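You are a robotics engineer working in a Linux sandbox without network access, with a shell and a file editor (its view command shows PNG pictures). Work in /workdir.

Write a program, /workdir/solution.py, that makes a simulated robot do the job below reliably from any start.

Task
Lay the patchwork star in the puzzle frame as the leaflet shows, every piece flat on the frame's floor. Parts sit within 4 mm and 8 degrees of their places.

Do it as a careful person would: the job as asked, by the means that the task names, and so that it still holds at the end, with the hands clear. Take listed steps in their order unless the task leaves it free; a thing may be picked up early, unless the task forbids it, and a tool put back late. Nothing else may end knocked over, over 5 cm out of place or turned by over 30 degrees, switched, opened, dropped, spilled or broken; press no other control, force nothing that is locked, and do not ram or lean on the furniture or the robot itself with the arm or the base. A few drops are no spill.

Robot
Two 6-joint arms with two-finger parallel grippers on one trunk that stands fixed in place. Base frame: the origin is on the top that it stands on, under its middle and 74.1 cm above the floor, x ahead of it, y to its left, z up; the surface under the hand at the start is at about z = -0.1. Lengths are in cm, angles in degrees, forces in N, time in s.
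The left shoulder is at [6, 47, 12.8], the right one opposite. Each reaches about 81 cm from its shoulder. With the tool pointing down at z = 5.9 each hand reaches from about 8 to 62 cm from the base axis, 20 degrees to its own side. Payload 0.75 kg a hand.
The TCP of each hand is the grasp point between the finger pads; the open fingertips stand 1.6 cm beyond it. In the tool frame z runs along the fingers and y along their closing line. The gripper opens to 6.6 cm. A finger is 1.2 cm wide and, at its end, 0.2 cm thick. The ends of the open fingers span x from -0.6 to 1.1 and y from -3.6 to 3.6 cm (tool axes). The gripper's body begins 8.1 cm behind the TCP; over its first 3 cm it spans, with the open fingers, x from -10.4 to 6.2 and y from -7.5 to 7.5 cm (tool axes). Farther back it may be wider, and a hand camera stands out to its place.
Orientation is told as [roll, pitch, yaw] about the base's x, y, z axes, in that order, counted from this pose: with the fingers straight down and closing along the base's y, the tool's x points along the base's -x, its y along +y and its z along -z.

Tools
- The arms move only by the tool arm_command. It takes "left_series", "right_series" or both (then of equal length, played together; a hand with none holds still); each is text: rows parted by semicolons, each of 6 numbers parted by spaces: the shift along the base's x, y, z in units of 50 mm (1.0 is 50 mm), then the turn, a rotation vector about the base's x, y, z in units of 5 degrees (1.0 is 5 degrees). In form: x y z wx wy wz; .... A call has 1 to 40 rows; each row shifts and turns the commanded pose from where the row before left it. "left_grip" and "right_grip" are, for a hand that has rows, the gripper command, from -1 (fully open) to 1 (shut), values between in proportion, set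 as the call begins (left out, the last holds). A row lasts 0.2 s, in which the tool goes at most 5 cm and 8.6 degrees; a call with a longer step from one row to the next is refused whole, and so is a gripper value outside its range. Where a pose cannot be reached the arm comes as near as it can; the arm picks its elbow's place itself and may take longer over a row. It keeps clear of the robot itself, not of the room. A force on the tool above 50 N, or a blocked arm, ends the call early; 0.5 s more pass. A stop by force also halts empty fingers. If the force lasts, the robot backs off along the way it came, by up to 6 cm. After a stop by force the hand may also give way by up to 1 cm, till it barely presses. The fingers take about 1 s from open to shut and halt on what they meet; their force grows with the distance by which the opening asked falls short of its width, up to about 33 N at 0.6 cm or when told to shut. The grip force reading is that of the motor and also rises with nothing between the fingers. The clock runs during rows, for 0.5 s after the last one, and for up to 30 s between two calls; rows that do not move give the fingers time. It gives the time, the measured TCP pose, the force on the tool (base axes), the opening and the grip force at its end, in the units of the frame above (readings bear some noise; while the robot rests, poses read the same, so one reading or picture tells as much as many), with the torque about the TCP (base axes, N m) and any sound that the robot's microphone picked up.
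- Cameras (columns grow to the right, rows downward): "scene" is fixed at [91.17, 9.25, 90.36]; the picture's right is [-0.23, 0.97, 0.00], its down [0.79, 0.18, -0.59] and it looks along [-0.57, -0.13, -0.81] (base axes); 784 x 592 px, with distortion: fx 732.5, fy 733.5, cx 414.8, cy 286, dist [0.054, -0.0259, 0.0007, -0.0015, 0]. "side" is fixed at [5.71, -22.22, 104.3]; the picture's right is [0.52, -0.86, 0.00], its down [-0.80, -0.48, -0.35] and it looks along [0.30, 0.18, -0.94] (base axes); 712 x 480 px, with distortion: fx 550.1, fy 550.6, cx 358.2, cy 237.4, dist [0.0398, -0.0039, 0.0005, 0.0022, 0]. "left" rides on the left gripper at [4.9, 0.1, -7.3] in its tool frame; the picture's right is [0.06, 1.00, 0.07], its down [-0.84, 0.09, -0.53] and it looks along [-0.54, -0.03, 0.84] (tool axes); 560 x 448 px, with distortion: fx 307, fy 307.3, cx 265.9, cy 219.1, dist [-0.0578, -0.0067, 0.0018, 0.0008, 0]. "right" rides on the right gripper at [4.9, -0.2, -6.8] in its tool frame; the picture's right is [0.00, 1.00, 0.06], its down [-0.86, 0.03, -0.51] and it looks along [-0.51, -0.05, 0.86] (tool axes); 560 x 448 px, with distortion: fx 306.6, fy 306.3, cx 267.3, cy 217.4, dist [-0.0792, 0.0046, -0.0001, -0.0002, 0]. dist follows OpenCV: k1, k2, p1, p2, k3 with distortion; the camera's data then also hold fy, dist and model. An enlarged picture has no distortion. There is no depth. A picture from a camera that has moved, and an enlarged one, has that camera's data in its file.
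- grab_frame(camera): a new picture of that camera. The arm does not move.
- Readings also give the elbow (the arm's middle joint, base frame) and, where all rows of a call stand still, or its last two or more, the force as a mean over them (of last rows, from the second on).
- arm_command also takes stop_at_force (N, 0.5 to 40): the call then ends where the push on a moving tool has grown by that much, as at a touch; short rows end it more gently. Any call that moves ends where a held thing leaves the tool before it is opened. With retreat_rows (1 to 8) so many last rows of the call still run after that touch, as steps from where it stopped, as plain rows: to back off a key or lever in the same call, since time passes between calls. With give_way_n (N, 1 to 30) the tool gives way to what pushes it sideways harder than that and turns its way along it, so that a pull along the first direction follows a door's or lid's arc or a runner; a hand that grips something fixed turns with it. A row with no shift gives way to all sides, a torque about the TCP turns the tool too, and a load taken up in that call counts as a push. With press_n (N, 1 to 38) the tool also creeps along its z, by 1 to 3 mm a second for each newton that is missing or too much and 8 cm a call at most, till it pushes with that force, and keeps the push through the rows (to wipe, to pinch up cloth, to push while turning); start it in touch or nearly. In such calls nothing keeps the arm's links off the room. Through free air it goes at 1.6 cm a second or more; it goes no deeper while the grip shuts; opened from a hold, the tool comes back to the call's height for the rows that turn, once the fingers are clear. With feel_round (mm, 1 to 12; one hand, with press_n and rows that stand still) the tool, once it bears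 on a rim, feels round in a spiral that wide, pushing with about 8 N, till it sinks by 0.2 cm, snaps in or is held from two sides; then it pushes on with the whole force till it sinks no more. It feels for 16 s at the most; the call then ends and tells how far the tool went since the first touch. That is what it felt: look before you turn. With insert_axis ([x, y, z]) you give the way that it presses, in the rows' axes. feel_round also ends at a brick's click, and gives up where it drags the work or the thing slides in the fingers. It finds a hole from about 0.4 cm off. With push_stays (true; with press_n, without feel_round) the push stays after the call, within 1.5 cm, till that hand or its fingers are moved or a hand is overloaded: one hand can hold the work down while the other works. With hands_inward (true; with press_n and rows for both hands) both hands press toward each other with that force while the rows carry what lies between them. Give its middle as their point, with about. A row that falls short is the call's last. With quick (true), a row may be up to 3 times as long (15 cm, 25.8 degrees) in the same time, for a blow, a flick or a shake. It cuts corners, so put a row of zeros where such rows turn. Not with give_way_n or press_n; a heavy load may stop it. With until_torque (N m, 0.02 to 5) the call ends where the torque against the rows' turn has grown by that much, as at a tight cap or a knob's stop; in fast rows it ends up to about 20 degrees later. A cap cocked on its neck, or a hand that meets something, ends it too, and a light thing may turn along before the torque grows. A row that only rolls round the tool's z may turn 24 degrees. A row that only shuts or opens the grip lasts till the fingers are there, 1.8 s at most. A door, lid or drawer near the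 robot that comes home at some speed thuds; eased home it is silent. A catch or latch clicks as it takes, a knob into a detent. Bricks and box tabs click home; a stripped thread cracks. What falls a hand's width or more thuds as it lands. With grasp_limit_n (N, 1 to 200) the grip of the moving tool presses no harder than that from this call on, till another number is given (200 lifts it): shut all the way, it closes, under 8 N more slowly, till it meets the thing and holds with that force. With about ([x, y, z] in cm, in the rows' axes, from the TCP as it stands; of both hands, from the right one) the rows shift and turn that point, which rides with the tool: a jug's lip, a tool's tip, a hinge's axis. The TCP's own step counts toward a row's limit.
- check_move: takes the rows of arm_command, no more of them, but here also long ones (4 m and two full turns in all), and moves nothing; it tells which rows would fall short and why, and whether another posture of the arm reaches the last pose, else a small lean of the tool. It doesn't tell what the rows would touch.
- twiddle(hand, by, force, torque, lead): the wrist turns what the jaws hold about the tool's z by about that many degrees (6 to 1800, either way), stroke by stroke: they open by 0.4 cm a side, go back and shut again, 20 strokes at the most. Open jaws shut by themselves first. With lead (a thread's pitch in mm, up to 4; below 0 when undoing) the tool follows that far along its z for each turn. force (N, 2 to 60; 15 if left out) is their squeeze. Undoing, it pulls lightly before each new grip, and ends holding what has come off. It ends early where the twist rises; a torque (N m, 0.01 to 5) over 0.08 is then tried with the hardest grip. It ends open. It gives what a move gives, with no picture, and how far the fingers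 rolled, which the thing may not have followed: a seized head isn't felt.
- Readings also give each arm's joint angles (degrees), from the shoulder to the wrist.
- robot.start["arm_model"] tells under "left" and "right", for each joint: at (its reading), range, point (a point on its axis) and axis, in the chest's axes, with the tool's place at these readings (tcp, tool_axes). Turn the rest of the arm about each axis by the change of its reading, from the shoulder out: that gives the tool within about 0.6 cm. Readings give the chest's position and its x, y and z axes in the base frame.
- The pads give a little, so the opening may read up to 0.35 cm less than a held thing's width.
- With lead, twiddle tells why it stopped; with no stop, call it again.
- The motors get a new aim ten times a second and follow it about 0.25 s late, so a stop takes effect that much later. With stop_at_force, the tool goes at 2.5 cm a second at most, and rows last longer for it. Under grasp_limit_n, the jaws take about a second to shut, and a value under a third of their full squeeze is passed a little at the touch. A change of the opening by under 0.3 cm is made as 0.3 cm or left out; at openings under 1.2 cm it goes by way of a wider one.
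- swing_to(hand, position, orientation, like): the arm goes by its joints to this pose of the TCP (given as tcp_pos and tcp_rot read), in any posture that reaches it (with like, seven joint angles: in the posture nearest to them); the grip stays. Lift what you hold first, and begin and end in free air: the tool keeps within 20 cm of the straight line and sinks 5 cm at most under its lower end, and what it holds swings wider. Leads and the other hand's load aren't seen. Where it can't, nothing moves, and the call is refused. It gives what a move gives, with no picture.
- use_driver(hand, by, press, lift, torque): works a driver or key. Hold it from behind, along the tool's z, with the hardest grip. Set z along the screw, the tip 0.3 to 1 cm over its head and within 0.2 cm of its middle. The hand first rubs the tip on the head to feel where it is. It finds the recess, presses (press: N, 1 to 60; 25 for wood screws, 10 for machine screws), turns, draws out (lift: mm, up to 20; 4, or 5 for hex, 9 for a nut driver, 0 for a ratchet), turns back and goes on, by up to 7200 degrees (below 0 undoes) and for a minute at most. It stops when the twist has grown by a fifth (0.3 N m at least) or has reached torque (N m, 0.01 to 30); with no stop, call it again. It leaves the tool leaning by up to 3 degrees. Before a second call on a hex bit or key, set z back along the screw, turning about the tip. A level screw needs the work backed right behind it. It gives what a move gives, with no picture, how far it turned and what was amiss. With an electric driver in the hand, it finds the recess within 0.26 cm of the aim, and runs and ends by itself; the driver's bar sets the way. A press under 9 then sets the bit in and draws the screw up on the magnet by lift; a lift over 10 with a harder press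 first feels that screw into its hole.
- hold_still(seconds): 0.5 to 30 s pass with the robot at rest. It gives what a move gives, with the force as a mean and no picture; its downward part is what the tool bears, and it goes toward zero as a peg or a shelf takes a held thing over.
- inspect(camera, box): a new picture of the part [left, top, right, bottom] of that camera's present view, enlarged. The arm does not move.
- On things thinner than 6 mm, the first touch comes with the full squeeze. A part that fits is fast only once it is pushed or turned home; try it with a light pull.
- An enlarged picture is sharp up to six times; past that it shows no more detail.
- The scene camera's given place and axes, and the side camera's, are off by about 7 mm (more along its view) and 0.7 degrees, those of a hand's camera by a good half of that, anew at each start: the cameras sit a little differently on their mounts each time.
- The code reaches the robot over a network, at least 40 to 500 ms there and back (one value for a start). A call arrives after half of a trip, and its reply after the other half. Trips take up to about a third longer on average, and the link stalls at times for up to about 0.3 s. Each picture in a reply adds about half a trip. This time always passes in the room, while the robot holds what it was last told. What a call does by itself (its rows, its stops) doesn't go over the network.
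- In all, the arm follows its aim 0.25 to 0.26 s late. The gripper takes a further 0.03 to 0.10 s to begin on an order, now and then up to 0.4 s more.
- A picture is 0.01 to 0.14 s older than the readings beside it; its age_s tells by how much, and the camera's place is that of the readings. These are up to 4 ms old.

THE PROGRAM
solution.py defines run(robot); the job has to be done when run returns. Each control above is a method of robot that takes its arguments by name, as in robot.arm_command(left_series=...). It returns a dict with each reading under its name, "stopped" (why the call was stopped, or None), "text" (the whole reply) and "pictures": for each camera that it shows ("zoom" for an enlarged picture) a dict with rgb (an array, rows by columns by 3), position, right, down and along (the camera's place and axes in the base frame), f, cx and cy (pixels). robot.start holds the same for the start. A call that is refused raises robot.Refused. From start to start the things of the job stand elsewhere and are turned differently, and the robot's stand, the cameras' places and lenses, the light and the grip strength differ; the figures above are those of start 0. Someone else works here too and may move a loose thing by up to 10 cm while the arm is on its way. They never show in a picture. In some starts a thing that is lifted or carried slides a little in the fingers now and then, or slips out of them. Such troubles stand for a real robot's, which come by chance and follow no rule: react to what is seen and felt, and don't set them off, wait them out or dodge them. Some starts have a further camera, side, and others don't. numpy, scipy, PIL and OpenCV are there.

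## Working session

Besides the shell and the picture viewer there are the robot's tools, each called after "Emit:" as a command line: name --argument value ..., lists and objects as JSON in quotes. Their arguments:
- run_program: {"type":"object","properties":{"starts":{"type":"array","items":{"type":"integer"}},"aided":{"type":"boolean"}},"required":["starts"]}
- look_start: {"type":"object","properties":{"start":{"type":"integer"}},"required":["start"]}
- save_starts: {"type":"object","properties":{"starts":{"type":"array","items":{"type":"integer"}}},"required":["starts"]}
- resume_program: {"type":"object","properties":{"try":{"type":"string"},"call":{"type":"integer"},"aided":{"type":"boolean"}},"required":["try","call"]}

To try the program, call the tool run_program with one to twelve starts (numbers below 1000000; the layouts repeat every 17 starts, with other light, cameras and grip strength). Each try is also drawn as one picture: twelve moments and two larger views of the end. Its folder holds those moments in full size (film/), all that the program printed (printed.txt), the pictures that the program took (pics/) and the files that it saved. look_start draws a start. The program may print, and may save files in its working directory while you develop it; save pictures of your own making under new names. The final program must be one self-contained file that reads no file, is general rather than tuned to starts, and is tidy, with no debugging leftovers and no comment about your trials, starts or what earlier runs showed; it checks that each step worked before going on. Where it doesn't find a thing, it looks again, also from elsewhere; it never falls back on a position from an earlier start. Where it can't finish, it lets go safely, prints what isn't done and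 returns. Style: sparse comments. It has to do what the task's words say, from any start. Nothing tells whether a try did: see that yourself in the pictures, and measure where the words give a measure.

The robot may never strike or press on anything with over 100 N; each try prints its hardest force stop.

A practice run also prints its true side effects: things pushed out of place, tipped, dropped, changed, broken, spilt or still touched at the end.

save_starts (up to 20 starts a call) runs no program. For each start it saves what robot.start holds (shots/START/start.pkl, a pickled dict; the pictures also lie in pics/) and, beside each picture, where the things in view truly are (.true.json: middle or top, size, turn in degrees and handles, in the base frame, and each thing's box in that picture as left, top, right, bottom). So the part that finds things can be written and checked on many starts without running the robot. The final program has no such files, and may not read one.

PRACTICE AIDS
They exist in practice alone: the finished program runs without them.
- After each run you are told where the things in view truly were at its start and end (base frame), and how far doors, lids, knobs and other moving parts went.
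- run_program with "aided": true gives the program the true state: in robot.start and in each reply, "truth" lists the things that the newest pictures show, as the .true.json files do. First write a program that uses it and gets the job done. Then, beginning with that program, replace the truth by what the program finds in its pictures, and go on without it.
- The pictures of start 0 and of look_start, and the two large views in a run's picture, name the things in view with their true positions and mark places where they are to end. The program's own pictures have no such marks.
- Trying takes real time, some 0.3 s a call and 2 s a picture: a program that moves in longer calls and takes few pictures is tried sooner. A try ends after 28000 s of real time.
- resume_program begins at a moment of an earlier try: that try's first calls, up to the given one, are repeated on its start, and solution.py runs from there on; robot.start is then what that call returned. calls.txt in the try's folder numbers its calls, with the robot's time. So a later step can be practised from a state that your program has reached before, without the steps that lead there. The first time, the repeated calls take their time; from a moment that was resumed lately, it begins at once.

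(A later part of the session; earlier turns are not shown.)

```bash
cd /workdir; cat src/a_geo.py src/b_vis.py
```

```text
"""Lays the patchwork star in its frame, guided by the hand cameras. Lengths in cm, angles in radians."""
from collections import Counter, defaultdict, deque, namedtuple
from contextlib import suppress
from copy import copy
from itertools import product
from operator import itemgetter

import cv2
import numpy as np
from scipy import ndimage
from scipy.optimize import linear_sum_assignment
from scipy.spatial.transform import Rotation

DEG = np.pi / 180
UP = np.array([0.0, 0.0, 1.0])
TOOL_DOWN = np.diag([-1.0, 1.0, -1.0])

# The puzzle's proportions, in cells of its 4 x 4 grid.
INSET = 0.0073
THICKNESS = 0.215
KNOB_HEIGHT = 0.39
KNOB_RADIUS = 0.138
FRAME_OUTER = 2.411
FRAME_INNER = 2.02
FRAME_HEIGHT = 0.489
FRAME_DEPTH = 0.156
COUNTS = {"yellow": 1, "green": 4, "red": 4, "blue": 4, "white": 4}


class Trouble(Exception):
    """A step did not work."""


def turn(vector):
    return cv2.Rodrigues(np.asarray(vector, float))[0]


def turn_of(matrix):
    return Rotation.from_matrix(matrix[:3, :3]).as_rotvec()


def about(axis, angle):
    cross = np.cross(np.eye(3), np.eye(3)["xyz".index(axis)])
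    angle = np.asarray(angle)[..., None, None]
    return np.eye(3) + np.sin(angle) * cross + (1 - np.cos(angle)) * (cross @ cross)


def pose(position=(0, 0, 0), rotation=np.eye(3)):
    result = np.zeros(np.broadcast_shapes(np.shape(position)[:-1], rotation.shape[:-2]) + (4, 4))
    result[..., :3, :3], result[..., :3, 3], result[..., 3, 3] = rotation, position, 1
    return result


def flat(x, y, z, yaw):
    return pose((x, y, z), turn(UP * yaw))


def inverse(p):
    return pose(-p[:3, :3].T @ p[:3, 3], p[:3, :3].T)


def apply(p, points):
    return np.asarray(points, float) @ p[:3, :3].T + p[:3, 3]


def shifted(p, shift):
    return pose(p[..., :3, 3] + shift, p[..., :3, :3])


def stepped(p, step):
    """The pose shifted and turned about its own origin, in the world's axes."""
    return pose(p[:3, 3] + step[:3], turn(step[3:]) @ p[:3, :3])


def step_between(a, b):
    return np.r_[b[:3, 3] - a[:3, 3], turn_of(b @ inverse(a))]


def nudge(step):
    return pose(step[:3], turn(step[3:]))


def within(across, height, tilt, yaw):
    return np.array([across, across, height, tilt * DEG, tilt * DEG, yaw * DEG])


def yaw_of(p):
    return np.arctan2(p[1, 0] - p[0, 1], p[0, 0] + p[1, 1])


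def tilt_of(p):
    return np.arccos(np.clip(p[2, 2], -1, 1))


def wrap(angle, period=2 * np.pi):
    return (angle + period / 2) % period - period / 2


def norm(v):
    return np.linalg.norm(v, axis=-1)


def unit(v):
    return v / (norm(v)[..., None] + 1e-12)


def raised(points, z=0.0):
    return np.c_[points, np.full(len(points), z)]


def square(half):
    return half * np.array([[-1.0, -1], [1, -1], [1, 1], [-1, 1]])


def triangle(leg):
    return (leg - INSET * (2 + 2 ** 0.5)) * np.array([[-1.0, -1], [2, -1], [-1, 2]]) / 3


def circle(radius, count=10):
    angles = np.arange(count) * 2 * np.pi / count
    return radius * np.c_[np.cos(angles), np.sin(angles)]


def sides(polygon):
    """Outward normals and offsets of an anticlockwise convex polygon."""
    normals = unit(np.roll(polygon, -1, -2) - polygon) @ np.array([[0.0, -1], [1, 0]])
    return normals, (normals * polygon).sum(-1)


def rim_points(polygon, offset, count, trim=0.0):
    """Points along each side of a polygon, set outward by the offset."""
    shares = np.linspace(trim, 1 - trim, count)[:, None, None]
    return (polygon + shares * (np.roll(polygon, -1, 0) - polygon) + offset * sides(polygon)[0]).reshape(-1, 2)


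def gap_between(a, b):
    """Widest separation of two convex polygons across one of their sides; negative if they overlap."""
    pairs = (a, *sides(b)), (b, *sides(a))
    return np.maximum(*[((q @ np.swapaxes(n, -1, -2)).min(-2) - d).max(-1) for q, n, d in pairs])


OUTLINES = {"green": square(0.5 - INSET), "white": triangle(2 ** 0.5), "red": triangle(1),
            "blue": triangle(1), "yellow": square(1 - INSET), "frame": square(FRAME_OUTER)}
WALLS = [np.array([[-FRAME_OUTER, FRAME_INNER], [FRAME_OUTER, FRAME_INNER], [FRAME_OUTER, FRAME_OUTER],
                   [-FRAME_OUTER, FRAME_OUTER]]) @ turn(UP * k * np.pi / 2)[:2, :2].T for k in range(4)]


class Body:
    """A piece or the frame; its pose is that of the middle of its top face."""

    def __init__(self, kind, place, seen_from=np.inf):
        self.kind = kind
        self.pose = place
        self.seen_from = seen_from
        self.misses = 0
        self.axis = UP
        self.outline = OUTLINES[kind]
        self.period = np.pi / 2 if len(self.outline) == 4 else 2 * np.pi

    def loops(self):
        return [self.outline, square(FRAME_INNER)[::-1]] if self.kind == "frame" else [self.outline]

    def prisms(self):
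        if self.kind == "frame":
            return [(wall, -FRAME_HEIGHT, 0) for wall in WALLS]
        return [(self.outline, -THICKNESS, 0), (circle(KNOB_RADIUS * 1.05), 0, KNOB_HEIGHT)]

    def footprint(self, cell):
        return apply(self.pose, raised(self.outline) * cell)[:, :2]


class Slot:
    """A piece's place in the frame, in cells. Pieces are laid a little outward to leave room for the last one."""

    # Role: place, yaw, outward shift, and the offset at which the piece is lowered before it slides home.
    ROLES = {"corner": ((1.5, 1.5), 0, (0.033, 0.033), (-0.12, -0.12)),
             "side": ((0, 5 / 3), 45, (0, 0.035), (0, -0.12)),
             "left": ((-2 / 3, 4 / 3), 0, (-0.018, 0.043), (0.06, -0.15)),
             "right": ((2 / 3, 4 / 3), 90, (0.018, 0.043), (-0.06, -0.15)),
             "middle": ((0, 0), 0, (0, 0), (0, 0))}

    def __init__(self, kind, role, quarter):
        place, yaw, outward, offset = self.ROLES[role]
        turned = flat(0, 0, 0, quarter * np.pi / 2)
        self.kind = kind
        self.place = turned @ flat(*place, THICKNESS - FRAME_DEPTH, yaw * DEG)
        self.outward, self.offset = apply(turned, raised([outward, offset]))


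def star(left, right):
    """The slots in the leaflet's order, given the colours left and right of the topmost large triangle."""
    steps = zip(("green", "white", left, right, "yellow"), Slot.ROLES)
    return [Slot(kind, role, quarter) for kind, role in steps for quarter in range(COUNTS[kind])]


# Hue, its tolerance and least saturation of each colour, in white-balanced log colour.
COLOURS = {"green": (140, 26, 0.13), "red": (28, 33, 0.2), "blue": (249, 35, 0.14),
           "yellow": (77, 18, 0.24), "frame": (52, 36, 0.08), "knob": (64, 28, 0.13)}
TO_OPPONENT = np.array([[1 / 3, 1 / 3, 1 / 3], [0.7071, -0.7071, 0], [0.4082, 0.4082, -0.8165]], np.float32).T


def ramp(value, low, high):
    return np.clip((value - low) / (high - low), 0, 1)


def likeness(colour, kind):
    saturation = np.hypot(colour[..., 1], colour[..., 2])
    if kind == "white":
        return ramp(saturation, 0.2, 0.1)
    hue, tolerance, least = COLOURS[kind]
    off = np.abs(wrap(np.arctan2(colour[..., 2], colour[..., 1]) - hue * DEG)) / DEG
    return ramp(off, 1.3 * tolerance, 0.7 * tolerance) * ramp(saturation, 0.7 * least, 1.3 * least)


def sample(image, pixels):
    grid = np.asarray(pixels, np.float32).reshape(-1, pixels.shape[-2], 2)
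    found = cv2.remap(image, grid, None, cv2.INTER_LINEAR, borderMode=cv2.BORDER_REPLICATE)
    return found.reshape(pixels.shape[:-1] + image.shape[2:])


class View:
    """A picture with its lens, the camera's estimated pose and a mask of the usable pixels."""

    def __init__(self, picture, grey=(0, 0, 0)):
        self.rgb = cv2.GaussianBlur(picture["rgb"].astype(np.float32), (0, 0), 0.7)
        self.grey = np.array(grey, np.float32)
        self.focal = np.array([picture["f"], picture.get("fy", picture["f"])])
        self.centre = np.array([picture["cx"], picture["cy"]])
        self.dist = np.array(picture.get("dist", np.zeros(5)), float)
        axes = np.array([picture["right"], picture["down"], picture["along"]]).T
        self.pose = pose(picture["position"], Rotation.from_matrix(axes).as_matrix())
        self.clear = np.zeros(self.rgb.shape[:2], np.float32)
        self.clear[2:-2, 2:-2] = 1
        self.tied_to_frame = False

    def colours(self, rgb=None):
        """Log brightness, red-green and yellow-blue. An overexposed channel counts as the brightest."""
        rgb = self.rgb if rgb is None else rgb
        light = np.log(rgb + 6) - TO_OPPONENT @ self.grey
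        return (light + ramp(rgb, 240, 250) * (light.max(-1, keepdims=True) - light)) @ TO_OPPONENT

    def project(self, points):
        local = apply(inverse(self.pose), points)
        x, y = np.moveaxis(np.clip(local[..., :2] / np.maximum(local[..., 2:], 1e-3), -30, 30), -1, 0)
        k1, k2, p1, p2, k3 = self.dist
        r2 = np.minimum(x * x + y * y, 2.6)
        radial = 1 + r2 * (k1 + r2 * (k2 + r2 * k3)) + 2 * np.clip(p1 * y + p2 * x, -0.01, 0.01)
        return np.stack([x * radial + p2 * r2, y * radial + p1 * r2], -1) * self.focal + self.centre

    def rays(self, pixels):
        points = ((np.asarray(pixels, float) - self.centre) / self.focal).reshape(-1, 1, 2)
        return raised(cv2.undistortPoints(points, np.eye(3), self.dist)[:, 0], 1) @ self.pose[:3, :3].T

    def on_level(self, pixels, z):
        rays, eye = self.rays(pixels), self.pose[:3, 3]
        return eye + rays * ((z - eye[2]) / np.minimum(rays[:, 2:], -1e-3))

    def shows(self, points):
        return sample(self.clear, self.project(points)) > 0.99

    def slant(self, points):
        offset = self.pose[:3, 3] - points
        return np.arctan2(norm(offset[..., :2]), offset[..., 2])

    def without(self, bodies, cell):
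        """The usable pixels that show none of these bodies."""
        clear = self.clear.copy()
        for body in bodies:
            for polygon, low, high in body.prisms():
                rim = rim_points(polygon, 0.03, 5)
                pixels = self.project(apply(body.pose, np.r_[raised(rim, low), raised(rim, high)] * cell))
                cv2.fillConvexPoly(clear, cv2.convexHull(pixels.astype(np.int32)), 0)
        return clear


def hidden(view, points, body, cell, margin, knob_only=False):
    """Which points lie behind the body."""
    into = inverse(body.pose)
    eye, ends = apply(into, view.pose[:3, 3]) / cell, apply(into, points) / cell
    result = np.zeros(len(points), bool)
    for polygon, low, high in body.prisms():
        if knob_only and high <= 0:
            continue
        normals, offsets = sides(polygon)
        normals = np.vstack([raised(normals), UP, -UP])
        offsets = np.r_[offsets + margin, high + margin if high > 0 else -0.03, -low]
        room, rate = offsets - normals @ eye, (ends - eye) @ normals.T
        reach = room / np.where(np.abs(rate) < 1e-9, 1e-9, rate)
        result |= np.where(rate < 0, reach, 0).max(1) < np.minimum(np.where(rate >= 0, reach, 1).min(1), 1)
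    return result


class Edges:
    """The places where a picture shows the outline of a body's top face, near where it is expected."""

    def __init__(self, view, body, others, cell, reach):
        self.body = body
        self.local, along, self.side = self._outline_points(view, cell)
        axes, points = body.pose[:3, :3], apply(body.pose, self.local * cell)
        both = np.r_[points, points - axes[:, 2] * THICKNESS * cell]
        visible = view.shows(both)
        for other in others:
            near = "frame" in (body.kind, other.kind) or norm(other.pose[:3, 3] - body.pose[:3, 3]) < 2.6 * cell
            if near and visible.any():
                visible &= ~hidden(view, both, other, cell, 0.025, other is body)
        keep, foot_shows = visible.reshape(2, -1)
        self.share = keep.mean()
        self.local, self.side, along, points = self.local[keep], self.side[keep], along[keep], points[keep]
        self.count = len(points)
        self.good, self.merit = np.zeros(self.count, bool), 0.0
        if not self.count:
            return
        self.pixels = view.project(points)
        tangents = unit(view.project(points + 0.02 * along @ axes.T) - self.pixels)
        self.normals = tangents @ np.array([[0.0, 1], [-1, 0]])
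        flank = ((view.project(both[len(keep):][keep]) - self.pixels) * self.normals).sum(1)
        self._search(view, tangents, np.clip(flank, 0, 25)[:, None], foot_shows[keep, None], reach)

    def _outline_points(self, view, cell):
        local, along, side = [], [], []
        for loop in self.body.loops():
            for a, b in zip(raised(loop), raised(np.roll(loop, -1, 0))):
                distance = norm(apply(self.body.pose, (a + b) / 2 * cell) - view.pose[:3, 3])
                count = int(np.clip(norm(b - a) * cell * view.focal[0] / distance / 5, 8, 70))
                trim = 0.06 / norm(b - a)
                local.append(a + np.linspace(trim, 1 - trim, count)[:, None] * (b - a))
                along.append(np.tile(unit(b - a), (count, 1)))
                side.append(np.full(count, len(side)))
        return np.vstack(local), np.vstack(along), np.concatenate(side)

    def _search(self, view, tangents, flank, foot_shows, reach):
        """Scores each step of colour across the outline, as the face's edge and as the foot of its flank."""
        kind = self.body.kind
        steps = np.arange(-reach - 4, reach + 5 + int(flank.max()))
        line = self.pixels[:, None] + steps[:, None] * self.normals[:, None]
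        rgb = sum(sample(view.rgb, line + s * tangents[:, None]) for s in (-1.5, 0, 1.5)) / 3
        colour = view.colours(rgb)
        like, light = likeness(colour, kind), colour[..., 0]
        own = light[(like > 0.5) & (steps < max(-1, reach - 8))]
        shade = (np.percentile(own, 85 if kind == "white" else 60) if own.size else 5.0) - light
        if kind == "white":
            like *= ramp(shade, 1.0, 0.6)
        change = norm(np.roll(rgb, -1, 1) - np.roll(rgb, 1, 1))
        before, after = np.roll(change, 1, 1), np.roll(change, -1, 1)
        strength = change / (rgb.mean(-1) + 25)
        peak = (change >= before) & (change > after) & (strength > 0.035) & (sample(view.clear, line) > 0.99)
        place = steps + np.clip(0.5 * (before - after) / (before + after - 2 * change - 1e-6), -0.5, 0.5)
        inner_like, outer_like = np.roll(like, 3, 1), np.roll(like, -3, 1)
        bright = ramp(np.roll(shade, 2, 1), *((0.55, 0.15) if kind == "white" else (0.9, 0.2)))
        darker = ramp(np.roll(light, 2, 1) - np.roll(light, -2, 1), 0, 0.08)
        ends, wide = ramp(inner_like - outer_like, 0.1, 0.5), flank > 5
        if kind == "frame":
            top, foot = np.where(wide, darker, np.maximum(darker, ends)), 0 * ends
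        else:
            at_foot = np.minimum(np.arange(len(steps)) + np.rint(flank).astype(int), len(steps) - 4)
            backed = np.take_along_axis(ndimage.maximum_filter1d(peak, 5), at_foot, 1)
            goes_on = (0.3 * darker + outer_like * (0.25 * (kind != "white") + 0.45 * darker)) * (0.5 + 0.5 * backed)
            top = np.where(wide & foot_shows, goes_on, np.maximum(darker, ends * ((flank < 1) | ~foot_shows)))
            foot = ends * foot_shows * np.where(wide, 0.6, 1 - darker)
        self.offset = np.c_[place, place - flank]
        self.score = np.c_[top * bright, foot] * np.tile(np.tanh(strength / 0.25) * peak * inner_like, 2)
        self.score *= np.abs(self.offset) <= reach + 0.5

    def residuals(self, view, cell, width):
        """Distances to the best edges, their weights and their derivatives by the points' places."""
        points = apply(self.body.pose, self.local * cell)
        here = view.project(points)
        slope = np.stack([((view.project(points + 1e-3 * axis) - here) * self.normals).sum(1) / 1e-3
                          for axis in np.eye(3)], 1)
        miss = self.offset - ((here - self.pixels) * self.normals).sum(1)[:, None]
        merit = self.score / (1 + (miss / width) ** 2) ** 2
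        best = np.arange(self.count), merit.argmax(1)
        self.good = (np.abs(miss[best]) < 1.5) & (self.score[best] > 0.04)
        self.merit = ramp(merit[best], 0, 0.4).mean()
        return miss[best], merit[best], slope, points

    def support(self):
        return self.good.mean() if self.count else 0.0

    def sides_found(self):
        return int((np.bincount(self.side[self.good]) >= 3).sum())


def fit(view, spreads, others, cell, reach, camera_spread=np.zeros((6, 6)), pivot=np.zeros(3)):
    """Moves the bodies and the camera, within their spreads, onto the edges in the picture.

    A spread is a matrix whose columns are the likely shifts and turns: a body's in its own axes, the camera's in
    the world's axes about the pivot. Returns each body's edges and the camera's covariance.
    """
    size = 6 + 6 * len(spreads)
    total, everything = np.zeros(size), list(dict.fromkeys([*spreads, *others]))
    for span in reach:
        edges = {body: Edges(view, body, everything, cell, span) for body in spreads}
        for width in np.geomspace(1.5 * span, max(1.5, span / 6), 7):
            normal, pull = np.eye(size), -total
            for index, (body, edge) in enumerate(edges.items(), 1):
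                if not edge.count:
                    continue
                miss, weight, slope, points = edge.residuals(view, cell, width)
                own, columns = slope @ body.pose[:3, :3], np.r_[:6, 6 * index:6 * index + 6]
                rows = np.c_[-np.c_[slope, np.cross(points - pivot, slope)] @ camera_spread,
                             np.c_[own, np.cross(edge.local * cell, own)] @ spreads[body]]
                weighted = rows.T * weight / (1 + (width / 3) ** 2)
                normal[np.ix_(columns, columns)] += weighted @ rows
                pull[columns] += weighted @ miss
            step = np.linalg.solve(normal, pull)
            total += step
            view.pose = pose(pivot) @ nudge(camera_spread @ step[:6]) @ pose(-pivot) @ view.pose
            for (body, spread), part in zip(spreads.items(), step[6:].reshape(-1, 6)):
                body.pose = body.pose @ nudge(spread @ part)
    return edges, camera_spread @ np.linalg.inv(normal)[:6, :6] @ camera_spread.T


def spread_of(across, height, tilt, yaw):
    return np.diag(within(across, height, tilt, yaw))


def slides(held, scale):
    """The spread of a piece at this pose in the tool: its knob may slide and turn between the pads."""
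    shifts = held[:3, :3].T * [0.05 * scale, 0.02, 0.03 * scale]
    turns = np.vstack([held[:2, :3], UP]).T * np.radians([0.3, 0.6 * scale, 1.5 * scale])
    return np.block([[shifts, np.cross(1.1 * UP, turns.T).T], [np.zeros((3, 3)), turns]])


def refit(view, kind, guess, others, cell, spread, doubt):
    """A piece fitted to the picture from a guess that may be `doubt` off; its edges hold it as their body."""
    body = Body(kind, guess)
    span = int(np.clip(doubt * view.focal[0] / norm(guess[:3, 3] - view.pose[:3, 3]), 5, 40))
    return fit(view, {body: spread}, others, cell, (span, span // 2, 4) if span > 12 else (span, 4))[0][body]
```

```bash
cd /workdir; cat src/c_find.py src/d_arm.py
```

```text
class Grid:
    """A level raster over part of the table."""

    def __init__(self, low, high, step):
        self.low, self.step = np.array(low), step
        self.points = np.stack(np.meshgrid(*[np.arange(a, b, step) for a, b in zip(low, high)], indexing="ij"), -1)

    def at(self, field, points):
        index = np.rint((points[..., :2] - self.low) / self.step).astype(np.int32)
        return field[np.clip(index[..., 0], 0, field.shape[0] - 1), np.clip(index[..., 1], 0, field.shape[1] - 1)]

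    def redraw(self, view, z):
        """The view's colours on the raster at this height, and where it shows them."""
        points = np.dstack([self.points, np.full(self.points.shape[:2], z)])
        seen = view.shows(points) & (view.slant(points) < 52 * DEG)
        return view.colours(sample(view.rgb, view.project(points))), seen

    def matches(self, centres, yaws, patterns, least, apart, most):
        """The best places and yaws for weighted patterns of points, each looked up in its own field."""
        if not len(centres):
            return []
        scores = np.array([sum(self.at(field, centres[:, None] + points @ about("z", yaw)[:2, :2].T).mean(1)
                               for field, points in patterns) for yaw in yaws])
        best, found = scores.max(0), []
        while best.max() > least and len(found) < most:
            index = best.argmax()
            found.append((best[index], *centres[index], yaws[scores[:, index].argmax()]))
            best[norm(centres - centres[index]) < apart] = least
        return found


def grid_under(view, z, step):
    eye = view.pose[:3, 3]
    return Grid(eye[:2] - 1.3 * (eye[2] - z), eye[:2] + 1.3 * (eye[2] - z), step)


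def frame_guesses(view, z, cell, scales):
    """Likely poses of the frame, best first."""
    grid = grid_under(view, z, 0.3)
    colour, seen = grid.redraw(view, z)
    wood = cv2.GaussianBlur(((likeness(colour, "frame") - 0.3) * seen).astype(np.float32), (0, 0), 1)
    centres = grid.points[::3, ::3][ndimage.maximum_filter(seen, 41)[::3, ::3]]
    found = []
    for scale in scales:
        wall, inside, outside = (rim_points(square(half), 0, 9, 0.05) * cell * scale for half in (2.22, 1.75, 2.75))
        patterns = (wood, wall), (-0.4 * np.maximum(wood, 0), inside), (-0.6 * np.maximum(wood, 0), outside)
        found += grid.matches(centres, np.radians(np.arange(0, 90, 5)), patterns, 0.1, cell, 3)
    return [flat(x, y, z, yaw) for _, x, y, yaw in sorted(found, reverse=True)[:4]]


def piece_guesses(view, z, cell, kinds):
    """Likely kinds and poses of pieces whose top faces are near this height."""
    grid = grid_under(view, z, 0.17)
    colour, seen = grid.redraw(view, z - THICKNESS * cell / 2)
    knob = 0.6 * likeness(colour, "knob")
    for kind in kinds:
        like = (likeness(colour, kind) * seen).astype(np.float32)
        if kind == "white":
            around = cv2.blur(like * colour[..., 0], (65, 65)) / (cv2.blur(like, (65, 65)) + 1e-4)
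            like *= ramp(colour[..., 0] - around, -0.02, 0.14)
        body = Body(kind, None)
        outline = body.outline * cell
        dense = cv2.blur(like, (int(0.7 * cell / grid.step),) * 2) > 0.25
        inner = np.r_[rim_points(outline * 0.8, 0, 6, 0.05), rim_points(outline * 0.5, 0, 3, 0.15)]
        patterns = (np.where(seen, np.maximum(like, knob), 0.4), inner), (-0.7 * like, rim_points(outline, 0.5, 6, 0.05))
        for _, x, y, yaw in grid.matches(grid.points[::2, ::2][dense[::2, ::2]], np.arange(0, body.period, 9 * DEG),
                                         patterns, 0.4, 0.5 * norm(outline).max(), COUNTS[kind] + 3):
            yield kind, flat(x, y, z, yaw)


def coloured_right(view, body, cell):
    """Whether the picture has the colours of a piece's face and knob where they belong."""
    found = []
    for kind, points in ((body.kind, raised(rim_points(body.outline * 0.75, 0, 8))),
                         ("knob", raised(circle(KNOB_RADIUS / 2), KNOB_HEIGHT * 0.85))):
        points = apply(body.pose, points * cell)
        rgb = sample(view.rgb, view.project(points))[view.shows(points)]
        colours, glare = view.colours(rgb), rgb[:, 0] > 245
        if not len(rgb) or np.maximum(likeness(colours, kind), glare).mean() < 0.4:
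            return False
        found.append(np.median(colours, 0))
    return norm(found[0] - found[1]) > 0.12


def knob_axis(view, body, cell):
    """The direction of a piece's knob, from where the picture shows the rim of its top."""
    axes = raised(Grid((-0.33, -0.33), (0.34, 0.34), 0.015).points.reshape(-1, 2), 1)
    rings = np.array([raised(circle(KNOB_RADIUS * scale, 24)) for scale in (0.7, 0.88, 1.12)])
    points = apply(body.pose, (axes[:, None] * KNOB_HEIGHT + rings[:, None]) * cell)
    top, inner, outer = view.colours(sample(view.rgb, view.project(points)))
    evenness = 0.2 * likeness(top, "knob") + 0.15 * top[..., 0] - norm(top - top.mean(1, keepdims=True))
    best = (np.sqrt(norm(inner - outer)) + evenness).mean(1).argmax()
    return body.pose[:3, :3] @ unit(axes[best]) if view.shows(points[-1, [best, len(axes) // 2]]).all() else body.axis


def tint_of(view, body, cell):
    points = apply(body.pose, raised(rim_points(body.outline * 0.7, 0, 8)) * cell)
    return np.median(view.colours(sample(view.rgb, view.project(points))), 0)[1:]


def depths(eye, rays, body, cell):
    """How far along each ray each prism of a body lies, for each of its poses; infinite if the ray passes by."""
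    found = []
    for polygon, low, high in body.prisms():
        normals, offsets = sides(polygon)
        normals = np.vstack([raised(normals), UP, -UP]) @ np.swapaxes(body.pose[..., :3, :3], -1, -2)
        room = (np.r_[offsets, high, -low] * cell - (normals * (eye - body.pose[..., None, :3, 3])).sum(-1))[..., None]
        rate = (normals / room).astype(np.float32) @ rays.T.astype(np.float32)
        enter, leave = np.where(room < 0, rate, np.inf).min(-2), np.where(room < 0, 0, rate).max(-2)
        found.append(np.where(enter > leave, 1 / np.maximum(enter, 1e-9), np.inf))
    return np.array(found)


class Silhouettes:
    """Finds a piece in any attitude near a place, from where several views show its colour and its knob's."""

    def __init__(self, views, kind, tint, others, cell, near, room):
        self.kind, self.cell, self.ground = kind, cell, near[2]
        self.radius = norm(OUTLINES[kind]).max() * cell
        evidence = [self._evidence(view, tint, others) for view in views]
        level = Grid(near[:2] - 11, near[:2] + 11, 0.5).points.reshape(-1, 2)
        spots = np.vstack([raised(level, near[2] + z) for z in (1.5, 3.5)])
        votes = -10 * (room.grid.at(room.depth, spots) > 1) - 0.06 * norm(spots - near)
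        for view, weights in zip(views, evidence):
            blur = 0.25 * self.radius * view.focal[0] / norm(view.pose[:3, 3] - near)
            share, around = (cv2.GaussianBlur(np.maximum(weights[..., 0], 0), (0, 0), k * blur) for k in (1, 3))
            votes += np.sqrt(sample(share - around, view.project(spots)).clip(0)) * view.shows(spots)
        self.centre, self.bundles = spots[votes.argmax()], []
        disc = Grid((-1, -1), (1, 1), 0.065).points
        for view, weights in zip(views, evidence):
            eye = view.pose[:3, 3]
            points = self.centre + raised(disc[norm(disc) < 1] * (self.radius + 1.3)) @ view.pose[:3, :3].T
            rays = unit(points - eye)
            behind = np.vstack([(near[2] - eye[2]) / rays[:, 2], *(depths(eye, rays, other, cell) for other in others)])
            self.bundles.append((eye, rays, sample(weights, view.project(points)), behind.min(0) + 0.5))

    def _evidence(self, view, tint, others):
        """How much each pixel speaks for or against the piece's face, and its knob."""
        colour = view.colours()
        free = [view.without([other for other in others if other.kind in kinds], self.cell)
                for kinds in ([self.kind], ["yellow", "frame"])]
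        face, doubt = likeness(colour, self.kind), 0.4
        if self.kind == "white":
            doubt -= 0.25 * ramp(norm(colour[..., 1:]), 0.3, 0.2)
            face *= ramp(colour[..., 0] - np.percentile(np.r_[colour[face * free[0] > 0.5, 0], 0], 70), 0.03, 0.18)
        elif tint:
            ratio = colour[..., 1:] @ [1, 1j] / tint
            face *= ramp(np.abs(np.angle(ratio)), 26 * DEG, 14 * DEG) * ramp(np.abs(ratio), 0.5, 0.75)
        return (np.dstack([face - doubt, likeness(colour, "knob") * (1 - face) - 0.5]) * np.dstack(free)).astype(np.float32)

    def _scores(self, places):
        """The evidence that each pose takes in, and the number of rays that meet it."""
        total = area = 0
        for eye, rays, weights, behind in self.bundles:
            plate, knob = depths(eye, rays, Body(self.kind, places), self.cell)
            plate, knob = plate < np.minimum(knob, behind), knob < np.minimum(plate, behind)
            total, area = total + plate @ weights[:, 0] + knob @ weights[:, 1], area + (plate | knob).sum(-1)
        sunk = self.ground - places[..., 2, 3] - places[..., 2, 2] * KNOB_HEIGHT * self.cell
        return total - 0.3 * area * np.maximum(sunk - 0.6, 0), area

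    def best(self):
        """The pose that a narrowing random search ends at, or None if it does not explain the pictures."""
        random = np.random.default_rng(0)
        turned_over = pose(-UP * THICKNESS * self.cell, turn(unit(np.array([1.0, 1, 0])) * np.pi))
        places = pose(self.centre + random.normal(0, 0.15 * self.radius, (1200, 3)),
                      Rotation.from_quat(random.normal(size=(1200, 4))).as_matrix())
        scores = np.concatenate([self._scores(part)[0] for part in np.split(places, 12)])
        for keep, size in zip(np.geomspace(60, 4, 50).astype(int), np.geomspace(0.3, 0.025, 50)):
            steps = random.normal(0, size, (keep * 12, 6)) * (random.random((keep * 12, 6)) < 0.5)
            steps = pose(steps[:, :3] * 0.6 * self.radius, Rotation.from_rotvec(steps[:, 3:]).as_matrix())
            steps[::12], steps[1::12] = np.eye(4), turned_over
            places = places[np.argsort(-scores)[:keep], None] @ steps.reshape(keep, 12, 4, 4)
            scores = self._scores(places)[0]
            places, scores = places[np.arange(keep), scores.argmax(1)], scores.max(1)
        place = places[scores.argmax()]
        score, area = self._scores(place)
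        coloured = sum(np.maximum(weights[:, 0], 0).sum() for _, _, weights, _ in self.bundles)
        return place if score > max(0.2 * area, 0.75 * coloured, 25 * len(self.bundles)) else None


class Room:
    """Where the table is bare, and how deep any other place lies in what may stand tall."""

    HEIGHT = 29
    COLUMN_RADIUS, FOOT_RADIUS = 6.5, 12

    def __init__(self):
        self.grid = Grid((-10, -80), (85, 80), 0.3)
        self.table = np.zeros(self.grid.points.shape[:2], bool)
        self.low = self.table.copy()
        self.depth = np.maximum(np.abs(self.grid.points[..., 0] - 30) - 22, -10)

    def near(self, body, cell, margin):
        normals, offsets = sides(body.footprint(cell))
        return (self.grid.points @ normals.T - offsets).max(-1) < margin

    def add(self, views, z, frame, pieces, cell, shoulders):
        """Takes even areas of the colour round the frame for the table, and those round the pieces for low as well."""
        by_frame = self.near(frame, cell, 4) & ~self.near(frame, cell, 1.5)
        self.low |= np.any([self.near(body, cell, 2) for body in [frame, *pieces]], 0)
        areas, tints = [], []
        for view in views:
            colour, seen = self.grid.redraw(view, z)
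            slope = norm(np.concatenate(np.gradient(cv2.GaussianBlur(colour, (0, 0), 1) * [1, 2, 2], axis=(0, 1)), -1))
            labels = ndimage.label(ndimage.binary_erosion(seen & (slope < 0.035), iterations=2))[0]
            tints.append(colour[by_frame & (labels > 0), 1:])
            for label in np.flatnonzero(np.bincount(labels.ravel()) > 60)[1:]:
                areas.append((labels == label, colour[labels == label, 1:].mean(0)))
        table_tint = np.median(np.vstack(tints), 0)
        for area, tint in areas * 4:
            if norm(tint - table_tint) < 0.05 and (area.sum() > 1000 or (area & self.low).sum() > 40):
                self.table |= area
            if (area & (self.table | self.low)).sum() > 40:
                self.low |= area
        from_arms = np.min([norm(self.grid.points - shoulder[:2]) for shoulder in shoulders], 0)
        self.mark_low((self.COLUMN_RADIUS < from_arms) & (from_arms < self.FOOT_RADIUS))

    def mark_low(self, area):
        self.low |= area
        grown = ndimage.distance_transform_edt(~self.low) * self.grid.step < 5
        inward = ndimage.distance_transform_edt(grown) - ndimage.distance_transform_edt(~grown)
        self.depth = 4 - inward * self.grid.step

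    def rules_out(self, place):
        return self.low.any() and self.grid.at(self.depth, place[:3, 3]) > 1

    def intrusion(self, points):
        return np.where(points[..., 2] < self.HEIGHT, self.grid.at(self.depth, points), -10).max(-1)

    def bare_spots(self, bodies, cell, radius):
        bare = self.table & ~np.any([self.near(body, cell, 1) for body in bodies], 0)
        return self.grid.points[::10, ::10][ndimage.distance_transform_edt(bare)[::10, ::10] * self.grid.step > radius]


def read_leaflet(view):
    """The slots of the star that the leaflet's drawings show, or None if none can be made out."""
    tints = {"green": (-0.1, -0.3, 0.3), "white": (0.4, 0, 0), "red": (-0.1, 0.5, 0.2), "blue": (-0.15, -0.15, -0.4),
             "yellow": (0.1, 0.2, 0.7)}
    choices = star("red", "blue"), star("blue", "red")
    points = np.vstack([apply(slot.place, raised(OUTLINES[slot.kind] * 0.5))[:, :2] for slot in choices[0]])
    expected = np.array([[tints[slot.kind] for slot in slots for _ in OUTLINES[slot.kind]] for slots in choices])
    expected = unit((expected - expected.mean(1, keepdims=True)).reshape(2, -1))
    colour = (view.colours() * [0.5, 1, 1]).astype(np.float32)
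    turned = np.vstack([scale * points @ about("z", np.radians(np.arange(0, 90, 3)))[:, :2, :2] for scale in (0.95, 1.05)])
    best = np.zeros(2)
    for level in (0.2, 0.3, 0.45, 0.6, 0.8):
        yellow = ndimage.binary_opening((colour[..., 2] - np.abs(colour[..., 1] - 0.15)) * view.clear > level, iterations=2)
        for contour in cv2.findContours(yellow.astype(np.uint8), cv2.RETR_EXTERNAL, cv2.CHAIN_APPROX_NONE)[0]:
            m = cv2.moments(contour)
            if m["m00"] < 150:
                continue
            stretch = np.linalg.cholesky(np.array([[m["mu20"], m["mu11"]], [m["mu11"], m["mu02"]]]) * 3 / m["m00"])
            found = sample(colour, turned * [1, -1] @ stretch.T + np.array([m["m10"], m["m01"]]) / m["m00"])
            best = np.maximum(best, (unit((found - found.mean(1, keepdims=True)).reshape(len(found), -1)) @ expected.T).max(0))
    return choices[best.argmax()] if best.max() > 0.75 and np.ptp(best) > 0.15 else None
< truncated lines 256-271 >
...[-90, 66], [32, 180], [-60, 60], [25, 120], [-165, 165]])
    BASE_SPHERES = (-11, 15.5), (4, 7)

    def __init__(self, model, chest):
        at = np.radians(model["at"])[self.JOINTS]
        points, axes = np.array(model["point"])[self.JOINTS], np.array(model["axis"])[self.JOINTS]
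        tool = Rotation.from_matrix(np.array(model["tool_axes"]).T).as_matrix()
        upper, fore = points[2] - points[1], points[4] - points[2]
        heading = np.arctan2(-axes[1, 0], axes[1, 1])
        dips = [np.arctan2(-link[2], link @ about("z", heading)[:, 0]) for link in (upper, fore)]
        limits = np.radians(model["range"])[self.JOINTS]
        self.low = np.maximum(limits[:, 0] + 5 * DEG, self.COMFORT[:, 0])
        self.high = np.minimum(limits[:, 1] - 5 * DEG, self.COMFORT[:, 1])
        self.shoulder = points[1] + chest
        self.links = norm(upper), norm(fore)
        self.hand = tool.T @ (model["tcp"] - points[4])
        self.signs = np.sign([axes[0, 2], 1, 1, axes[3] @ fore, 1, axes[5] @ tool[:, 2]])
        self.zero = np.r_[[heading, dips[0], dips[1] - dips[0]] - (self.signs * at)[:3], 0, 0, 0]
        self.flange = np.eye(3)
        self.flange = self.forward(at)[:3, :3].T @ tool

    def hinges(self, joints):
        """The axis of each joint, a point on it, and the tool's pose."""
        axes, points, point, turned = [], [], self.shoulder, np.eye(3)
        for axis, angle, length in zip("zyyxyx", self.signs * joints + self.zero, (0, *self.links, 0, 0, 0)):
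            axes.append(turned[:, "xyz".index(axis)])
            points.append(point)
            turned = turned @ about(axis, angle)
            point = point + turned[:, 0] * length
        turned = turned @ self.flange
        return np.array(axes), np.array(points), pose(point + turned @ self.hand, turned)

    def forward(self, joints):
        return self.hinges(joints)[2]

    def wrist(self, tool):
        return tool[..., :3, 3] - tool[..., :3, :3] @ self.hand - self.shoulder

    def joints(self, tool):
        x, y, z = np.moveaxis(self.wrist(tool), -1, 0)
        a, b = self.links
        bend = np.arccos(np.clip((x * x + y * y + z * z - a * a - b * b) / (2 * a * b), -1, 1))
        heading = np.arctan2(y, x)
        dip = np.arctan2(-z, np.hypot(x, y)) - np.arctan2(b * np.sin(bend), a + b * np.cos(bend))
        r = about("y", -dip - bend) @ about("z", -heading) @ tool[..., :3, :3] @ self.flange.T
        angles = np.stack([heading, dip, bend, np.arctan2(r[..., 1, 0], -r[..., 2, 0]),
                           np.arccos(np.clip(r[..., 0, 0], -1, 1)), np.arctan2(r[..., 0, 1], r[..., 0, 2])], -1)
        return wrap((angles - self.zero) * self.signs)

    def room(self, tool):
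        joints = self.joints(tool)
        return np.minimum(joints - self.low, self.high - joints)

    def strain(self, tool):
        """Zero in easy postures, about one near the arm's own base or at a joint's limit, and infinite beyond that."""
        room = self.room(tool)
        jaws = [tool[..., :3, :] @ (0, y, -5, 1) - self.shoulder for y in (-3, 3)]
        gap = np.min([norm(jaw - z * UP) - radius for jaw, (z, radius) in product(jaws, self.BASE_SPHERES)], 0)
        return np.where(room < 0, np.inf, ramp(room, 20 * DEG, 0) ** 2).sum(-1) + np.maximum(1.4 - 0.4 * gap, 0) ** 2

    def arc(self, start, end, pace=3.0):
        """Tool poses that swing the wrist round the shoulder, keeping a held piece level."""
        ends = []
        for tool in (start, end):
            wrist = self.wrist(tool)
            heading, yaw = np.arctan2(wrist[1], wrist[0]), yaw_of(tool[:3, :3] @ TOOL_DOWN)
            roll = -self.signs[5] * self.joints(tool)[5]
            tilt = turn_of(about("z", -yaw) @ tool[:3, :3] @ TOOL_DOWN)
            ends.append(np.r_[heading, norm(wrist[:2]), tool[2, 3], heading + roll + wrap(yaw - heading - roll), tilt])
        change = ends[1] - ends[0]
        length = norm(change[:3] * [max(ends[0][1], ends[1][1]), 1, 1]) + 20 * norm(change[4:]) + 8 * abs(change[3])
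        count = int(np.pi / 2 * max(length / pace, norm(change[3:]) / (2.3 * DEG * pace))) + 3
        path = []
        for heading, radius, height, yaw, *tilt in ends[0] + eased(count)[:, None] * change:
            axes = about("z", yaw) @ turn(tilt) @ TOOL_DOWN
            x, y, _ = self.shoulder + about("z", heading)[:, 0] * radius + axes @ self.hand
            path.append(pose((x, y, height), axes))


class HandCamera:
    """A hand camera's seat on the tool, its white balance and the part of its picture that the fingers hide."""

    # A finger's silhouette in the tool's axes, with y counted outward from its pad.
    FINGER = np.array([[1.46, 1.41, -1.5], [0.8, 0.15, 1.6], [0.8, 0, 1.6], [-0.21, 0, 1.6], [-1.3, 0.26, -2.0]])

    def __init__(self, pictures, readings, opening):
        views = [View(picture) for picture in pictures]
        seats = [inverse(reading) @ view.pose for reading, view in zip(readings, views)]
        self.told_seat = stepped(seats[0], np.mean([step_between(seats[0], seat) for seat in seats], 0))
        for view in views:
            view.pose = self.told_seat
        best, axes = np.zeros(3), (self.told_seat[:3, :3] * (1, 1, 2)).T
        for span, count, width in ((1.3, 27, 3.5), (0.16, 17, 1.2), (0.03, 7, 1.2)):
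            trials = best + np.stack(np.meshgrid(*[np.linspace(-span, span, count)] * 3), -1).reshape(-1, 3)
            best = trials[np.argmax(self._contrast(views, opening, trials @ axes, width) - 0.02 * norm(trials) ** 2)]
        self.seat = shifted(self.told_seat, best @ axes)
        self.grey = self._grey(views)
        rows, columns = views[0].clear.shape
        pixels = np.stack(np.meshgrid(np.arange(columns), np.arange(rows)), -1).reshape(-1, 2)
        self.rays = unit(views[0].rays(pixels)).reshape(rows, columns, 3).astype(np.float32)

    def _fingers(self, opening):
        return [(side, (self.FINGER + [0, opening / 2, 0]) * [1, side, 1]) for side in (-1, 1)]

    def _contrast(self, views, opening, shifts, width):
        """How much darker the pictures are inside the fingers' outline than outside, for each shift of the seat."""
        lights, contrasts = [np.log(view.rgb.max(-1) + 15) for view in views], []
        for side, outline in self._fingers(opening):
            for a, b, count in zip(outline, outline[1:], (12, 3, 7, 12)):
                points = a + np.linspace(0.12, 0.88, count)[:, None] * (b - a) - shifts[:, None]
                pixels = views[0].project(points)
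                along = unit(views[0].project(points + 0.01 * (b - a)) - pixels)
                out = side * width * along @ np.array([[0.0, 1], [-1, 0]])
                steps = np.tanh([(sample(light, pixels + out) - sample(light, pixels - out)) / 0.6 for light in lights])
                contrasts.append(np.maximum(steps, -0.5 * steps).mean(0))
        return np.hstack(contrasts).mean(1)

    @staticmethod
    def _grey(views):
        colours = np.vstack([view.colours(cv2.blur(view.rgb, (4, 4))[::4, ::4]).reshape(-1, 3) for view in views])
        tints, grey = colours[colours[:, 0] > 4, 1:], np.array([0.07, 0.1])
        for _ in range(30):
            grey = np.average(tints, 0, np.exp(-norm((tints - grey) / [0.03, 0.06]) ** 2 / 2) + 1e-12)
        return np.r_[0, grey]

    def clear(self, opening):
        clear = self.rays[..., 0] > -2.2 * self.rays[..., 2]
        for side, outline in self._fingers(opening):
            corners = np.r_[outline[:1] + [0, side, 0], outline] - self.seat[:3, 3]
            planes = side * unit(np.cross(corners[:-1], corners[1:]))
            beyond = self.rays @ planes.T.astype(np.float32) > 0.014
            clear &= beyond[..., -1] | beyond[..., 0] & beyond[..., 1:].any(-1)
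        return clear


class Arm:
    """Moves one arm by its readings, corrected by the errors that the calibration has found."""

    # Likely errors: joint angles, their effect on place alone, the tool's seat, the base, and a passing rest.
    PASSING = np.r_[[0.08] * 3, [0.2 * DEG] * 3]
    ERRORS = np.r_[np.radians([0.7, 1, 1, 3, 3, 3, 0.3, 0.3, 0.3, 1.2, 1.2, 0.1]), [0.25] * 3, [0.7 * DEG] * 3,
                   [0.2] * 3, PASSING]
    BACKLASH = np.radians([0.15, 0.55, 0.25, 0.08, 0.08, 0.1])
    JERK = np.radians([0.05, 0.12, 0.2, 0.15, 0.15, 0.15])
    OPEN = 6.6
    EMPTY = 0.35

    def __init__(self, robot, side):
        self.robot, self.side = robot, side
        self.chain = Chain(robot.start["arm_model"][side], np.array(robot.start["chest position"]))
        self.errors = np.zeros(len(self.ERRORS))
        self.play = np.zeros(6)
        self._note(robot.start)
        self.camera = HandCamera([robot.start["pictures"][side]], [self.read], self.opening)
        self.aim = pose(self.read[:3, 3], TOOL_DOWN)
        self.free_lag = self.lag

    def _note(self, reply):
        angles = Rotation.from_euler("xyz", reply[self.side + "_tcp_rot"], degrees=True)
        self.read = pose(reply[self.side + "_tcp_pos"], angles.as_matrix() @ TOOL_DOWN)
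        self.opening = reply[self.side + "_opening"]
        self.pressing = reply[self.side + "_wrist_force"][2] > 4.5

    def effects(self, read):
        """How each error shifts and turns the tool."""
        axes, points, _ = self.chain.hinges(self.chain.joints(read))
        levers, none = np.cross(axes, read[:3, 3] - points).T, np.zeros((3, 6))
        seat = np.kron(np.eye(2), read[:3, :3])
        return np.hstack([np.block([[levers, levers], [axes.T, none]]), seat, np.eye(6, 3), np.eye(6)])

    def corrected(self, read):
        return stepped(read, self.effects(read) @ self.errors)

    @property
    def pose(self):
        return self.corrected(self.read)

    @property
    def yaw(self):
        return yaw_of(self.pose[:3, :3] @ TOOL_DOWN)

    @property
    def lag(self):
        """How far the joints trail their command, beyond their play."""
        return wrap(self.chain.joints(self.aim) - self.chain.joints(self.read)) - self.BACKLASH * self.play

    @property
    def jacobian(self):
        return self.effects(self.read)[:, :6] * self.chain.signs

    @property
    def preload(self):
        """How far the tool would spring if nothing held it back."""
        return self.jacobian[:3] @ (self.lag - self.free_lag)

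    def reading_at(self, goal):
        read = goal
        for _ in range(4):
            read = stepped(goal, -self.effects(read) @ self.errors)
        return read

    def _command(self, rows, **options):
        series = ";".join(" ".join(f"{value:.5f}" for value in row / np.repeat([5, 5 * DEG], 3)) for row in rows)
        reply = self.robot.arm_command(**{self.side + "_series": series}, **options)
        self._note(reply)
        return reply["stopped"] or ("out of reach" if "out of reach" in reply["text"] else None)

    def follow(self, changes, slack=False):
        """Turns the joints row by row, taking up the play of those that move and slackening the others."""
        joints, aims = self.chain.joints(self.aim), [self.aim]
        for change in changes:
            play = np.clip(self.play + change / (0.1 * DEG), -1, 1) * (change != 0) * (not slack)
            joints, self.play = joints + change + self.BACKLASH * (play - self.play), play
            last = aims[-1]
            step = step_between(last, self.chain.forward(joints))
            parts = int(max(norm(step[:3]) / 4.8, norm(step[3:]) / (8.3 * DEG))) + 1
            aims += [stepped(last, step * (part + 1) / parts) for part in range(parts)]
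        for first in range(0, len(aims) - 1, 40):
            chunk = aims[first:first + 41]
            stopped = self._command([step_between(a, b) for a, b in zip(chunk, chunk[1:])])
            self.aim = self.read if stopped else chunk[-1]
            if stopped:
                self.free_lag = self.lag
                raise Trouble(f"the {self.side} arm was stopped: {stopped}")

    def trace(self, path):
        self.follow(wrap(np.diff(self.chain.joints(np.array([self.read, *path])), axis=0)))
        self.free_lag = self.lag

    def relax(self):
        if norm(self.preload) > 0.3:
            self.follow([self.free_lag - self.lag], slack=True)

    def rise(self, height):
        """Lifts the tool by the shoulder alone, so that it does not drag what it bears on."""
        self.follow([np.eye(6)[1] * (height - min(self.preload[2], 0)) / self.jacobian[2, 1] / 3] * 3)

    def glide(self, goal, pace=0.6):
        step = step_between(self.read, self.reading_at(goal))
        count = int(np.pi / 2 * max(norm(step[:3]), 15 * norm(step[3:])) / pace) + 2
        self.trace([stepped(self.read, share * step) for share in eased(count)])

    def inch(self, goal, tolerance):
        """One step toward the goal with as few joints as will do, since each that moves may jerk."""
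        miss = step_between(self.pose, goal) / tolerance
        effects = self.jacobian / tolerance[:, None]
        options = []
        for used in list(product((0, 1), repeat=6))[1:]:
            part = effects * used
            change = np.linalg.solve(part.T @ part + np.eye(6) / (3 * DEG) ** 2, part.T @ miss)
            options.append((norm(miss - part @ change) ** 2 + ((part * self.JERK) ** 2).sum(), change))
        change = min(options, key=itemgetter(0))[1]
        count = int(np.abs(change).max() / (0.5 * DEG)) + 2
        self.follow([change / count] * min(count, 20))

    def amiss(self, goal, tolerance):
        miss = np.abs(step_between(self.pose, goal)) / tolerance
        return np.repeat([norm(miss[:2]), miss[2], norm(miss[3:5]), miss[5]], [2, 1, 2, 1]) > 1

    def settle(self, goal, tolerance, tries=12, until_touch=False):
        """Inches up to the goal, but no deeper or farther than where the hand bears on something."""
        for left in range(tries, -1, -1):
            if self.pressing and until_touch:
                break
            if self.pressing:
                goal = shifted(goal, UP * max(self.pose[2, 3] + 0.1 - goal[2, 3], 0))
            amiss = self.amiss(goal, tolerance)
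            if not amiss.any():
                return True
            if norm(self.preload[:2]) > 0.8:
                self.relax()
                break
            if left:
                self.inch(goal, np.where(amiss, 0.6, 1) * tolerance)
        return False

    def grip(self, opening):
        self._command(np.zeros((7, 6)), **{self.side + "_grip": 1 - 2 * opening / self.OPEN})

    def picture(self):
        return self.robot.grab_frame(camera=self.side)["pictures"][self.side]

    def view_of(self, picture):
        view = View(picture, self.camera.grey)
        view.read = view.pose @ inverse(self.camera.told_seat)
        view.pose = self.corrected(view.read) @ self.camera.seat
        view.clear *= self.camera.clear(self.opening)
        return view

    def look(self):
        view = self.view_of(self.picture())
        self.read = view.read
        return view
```

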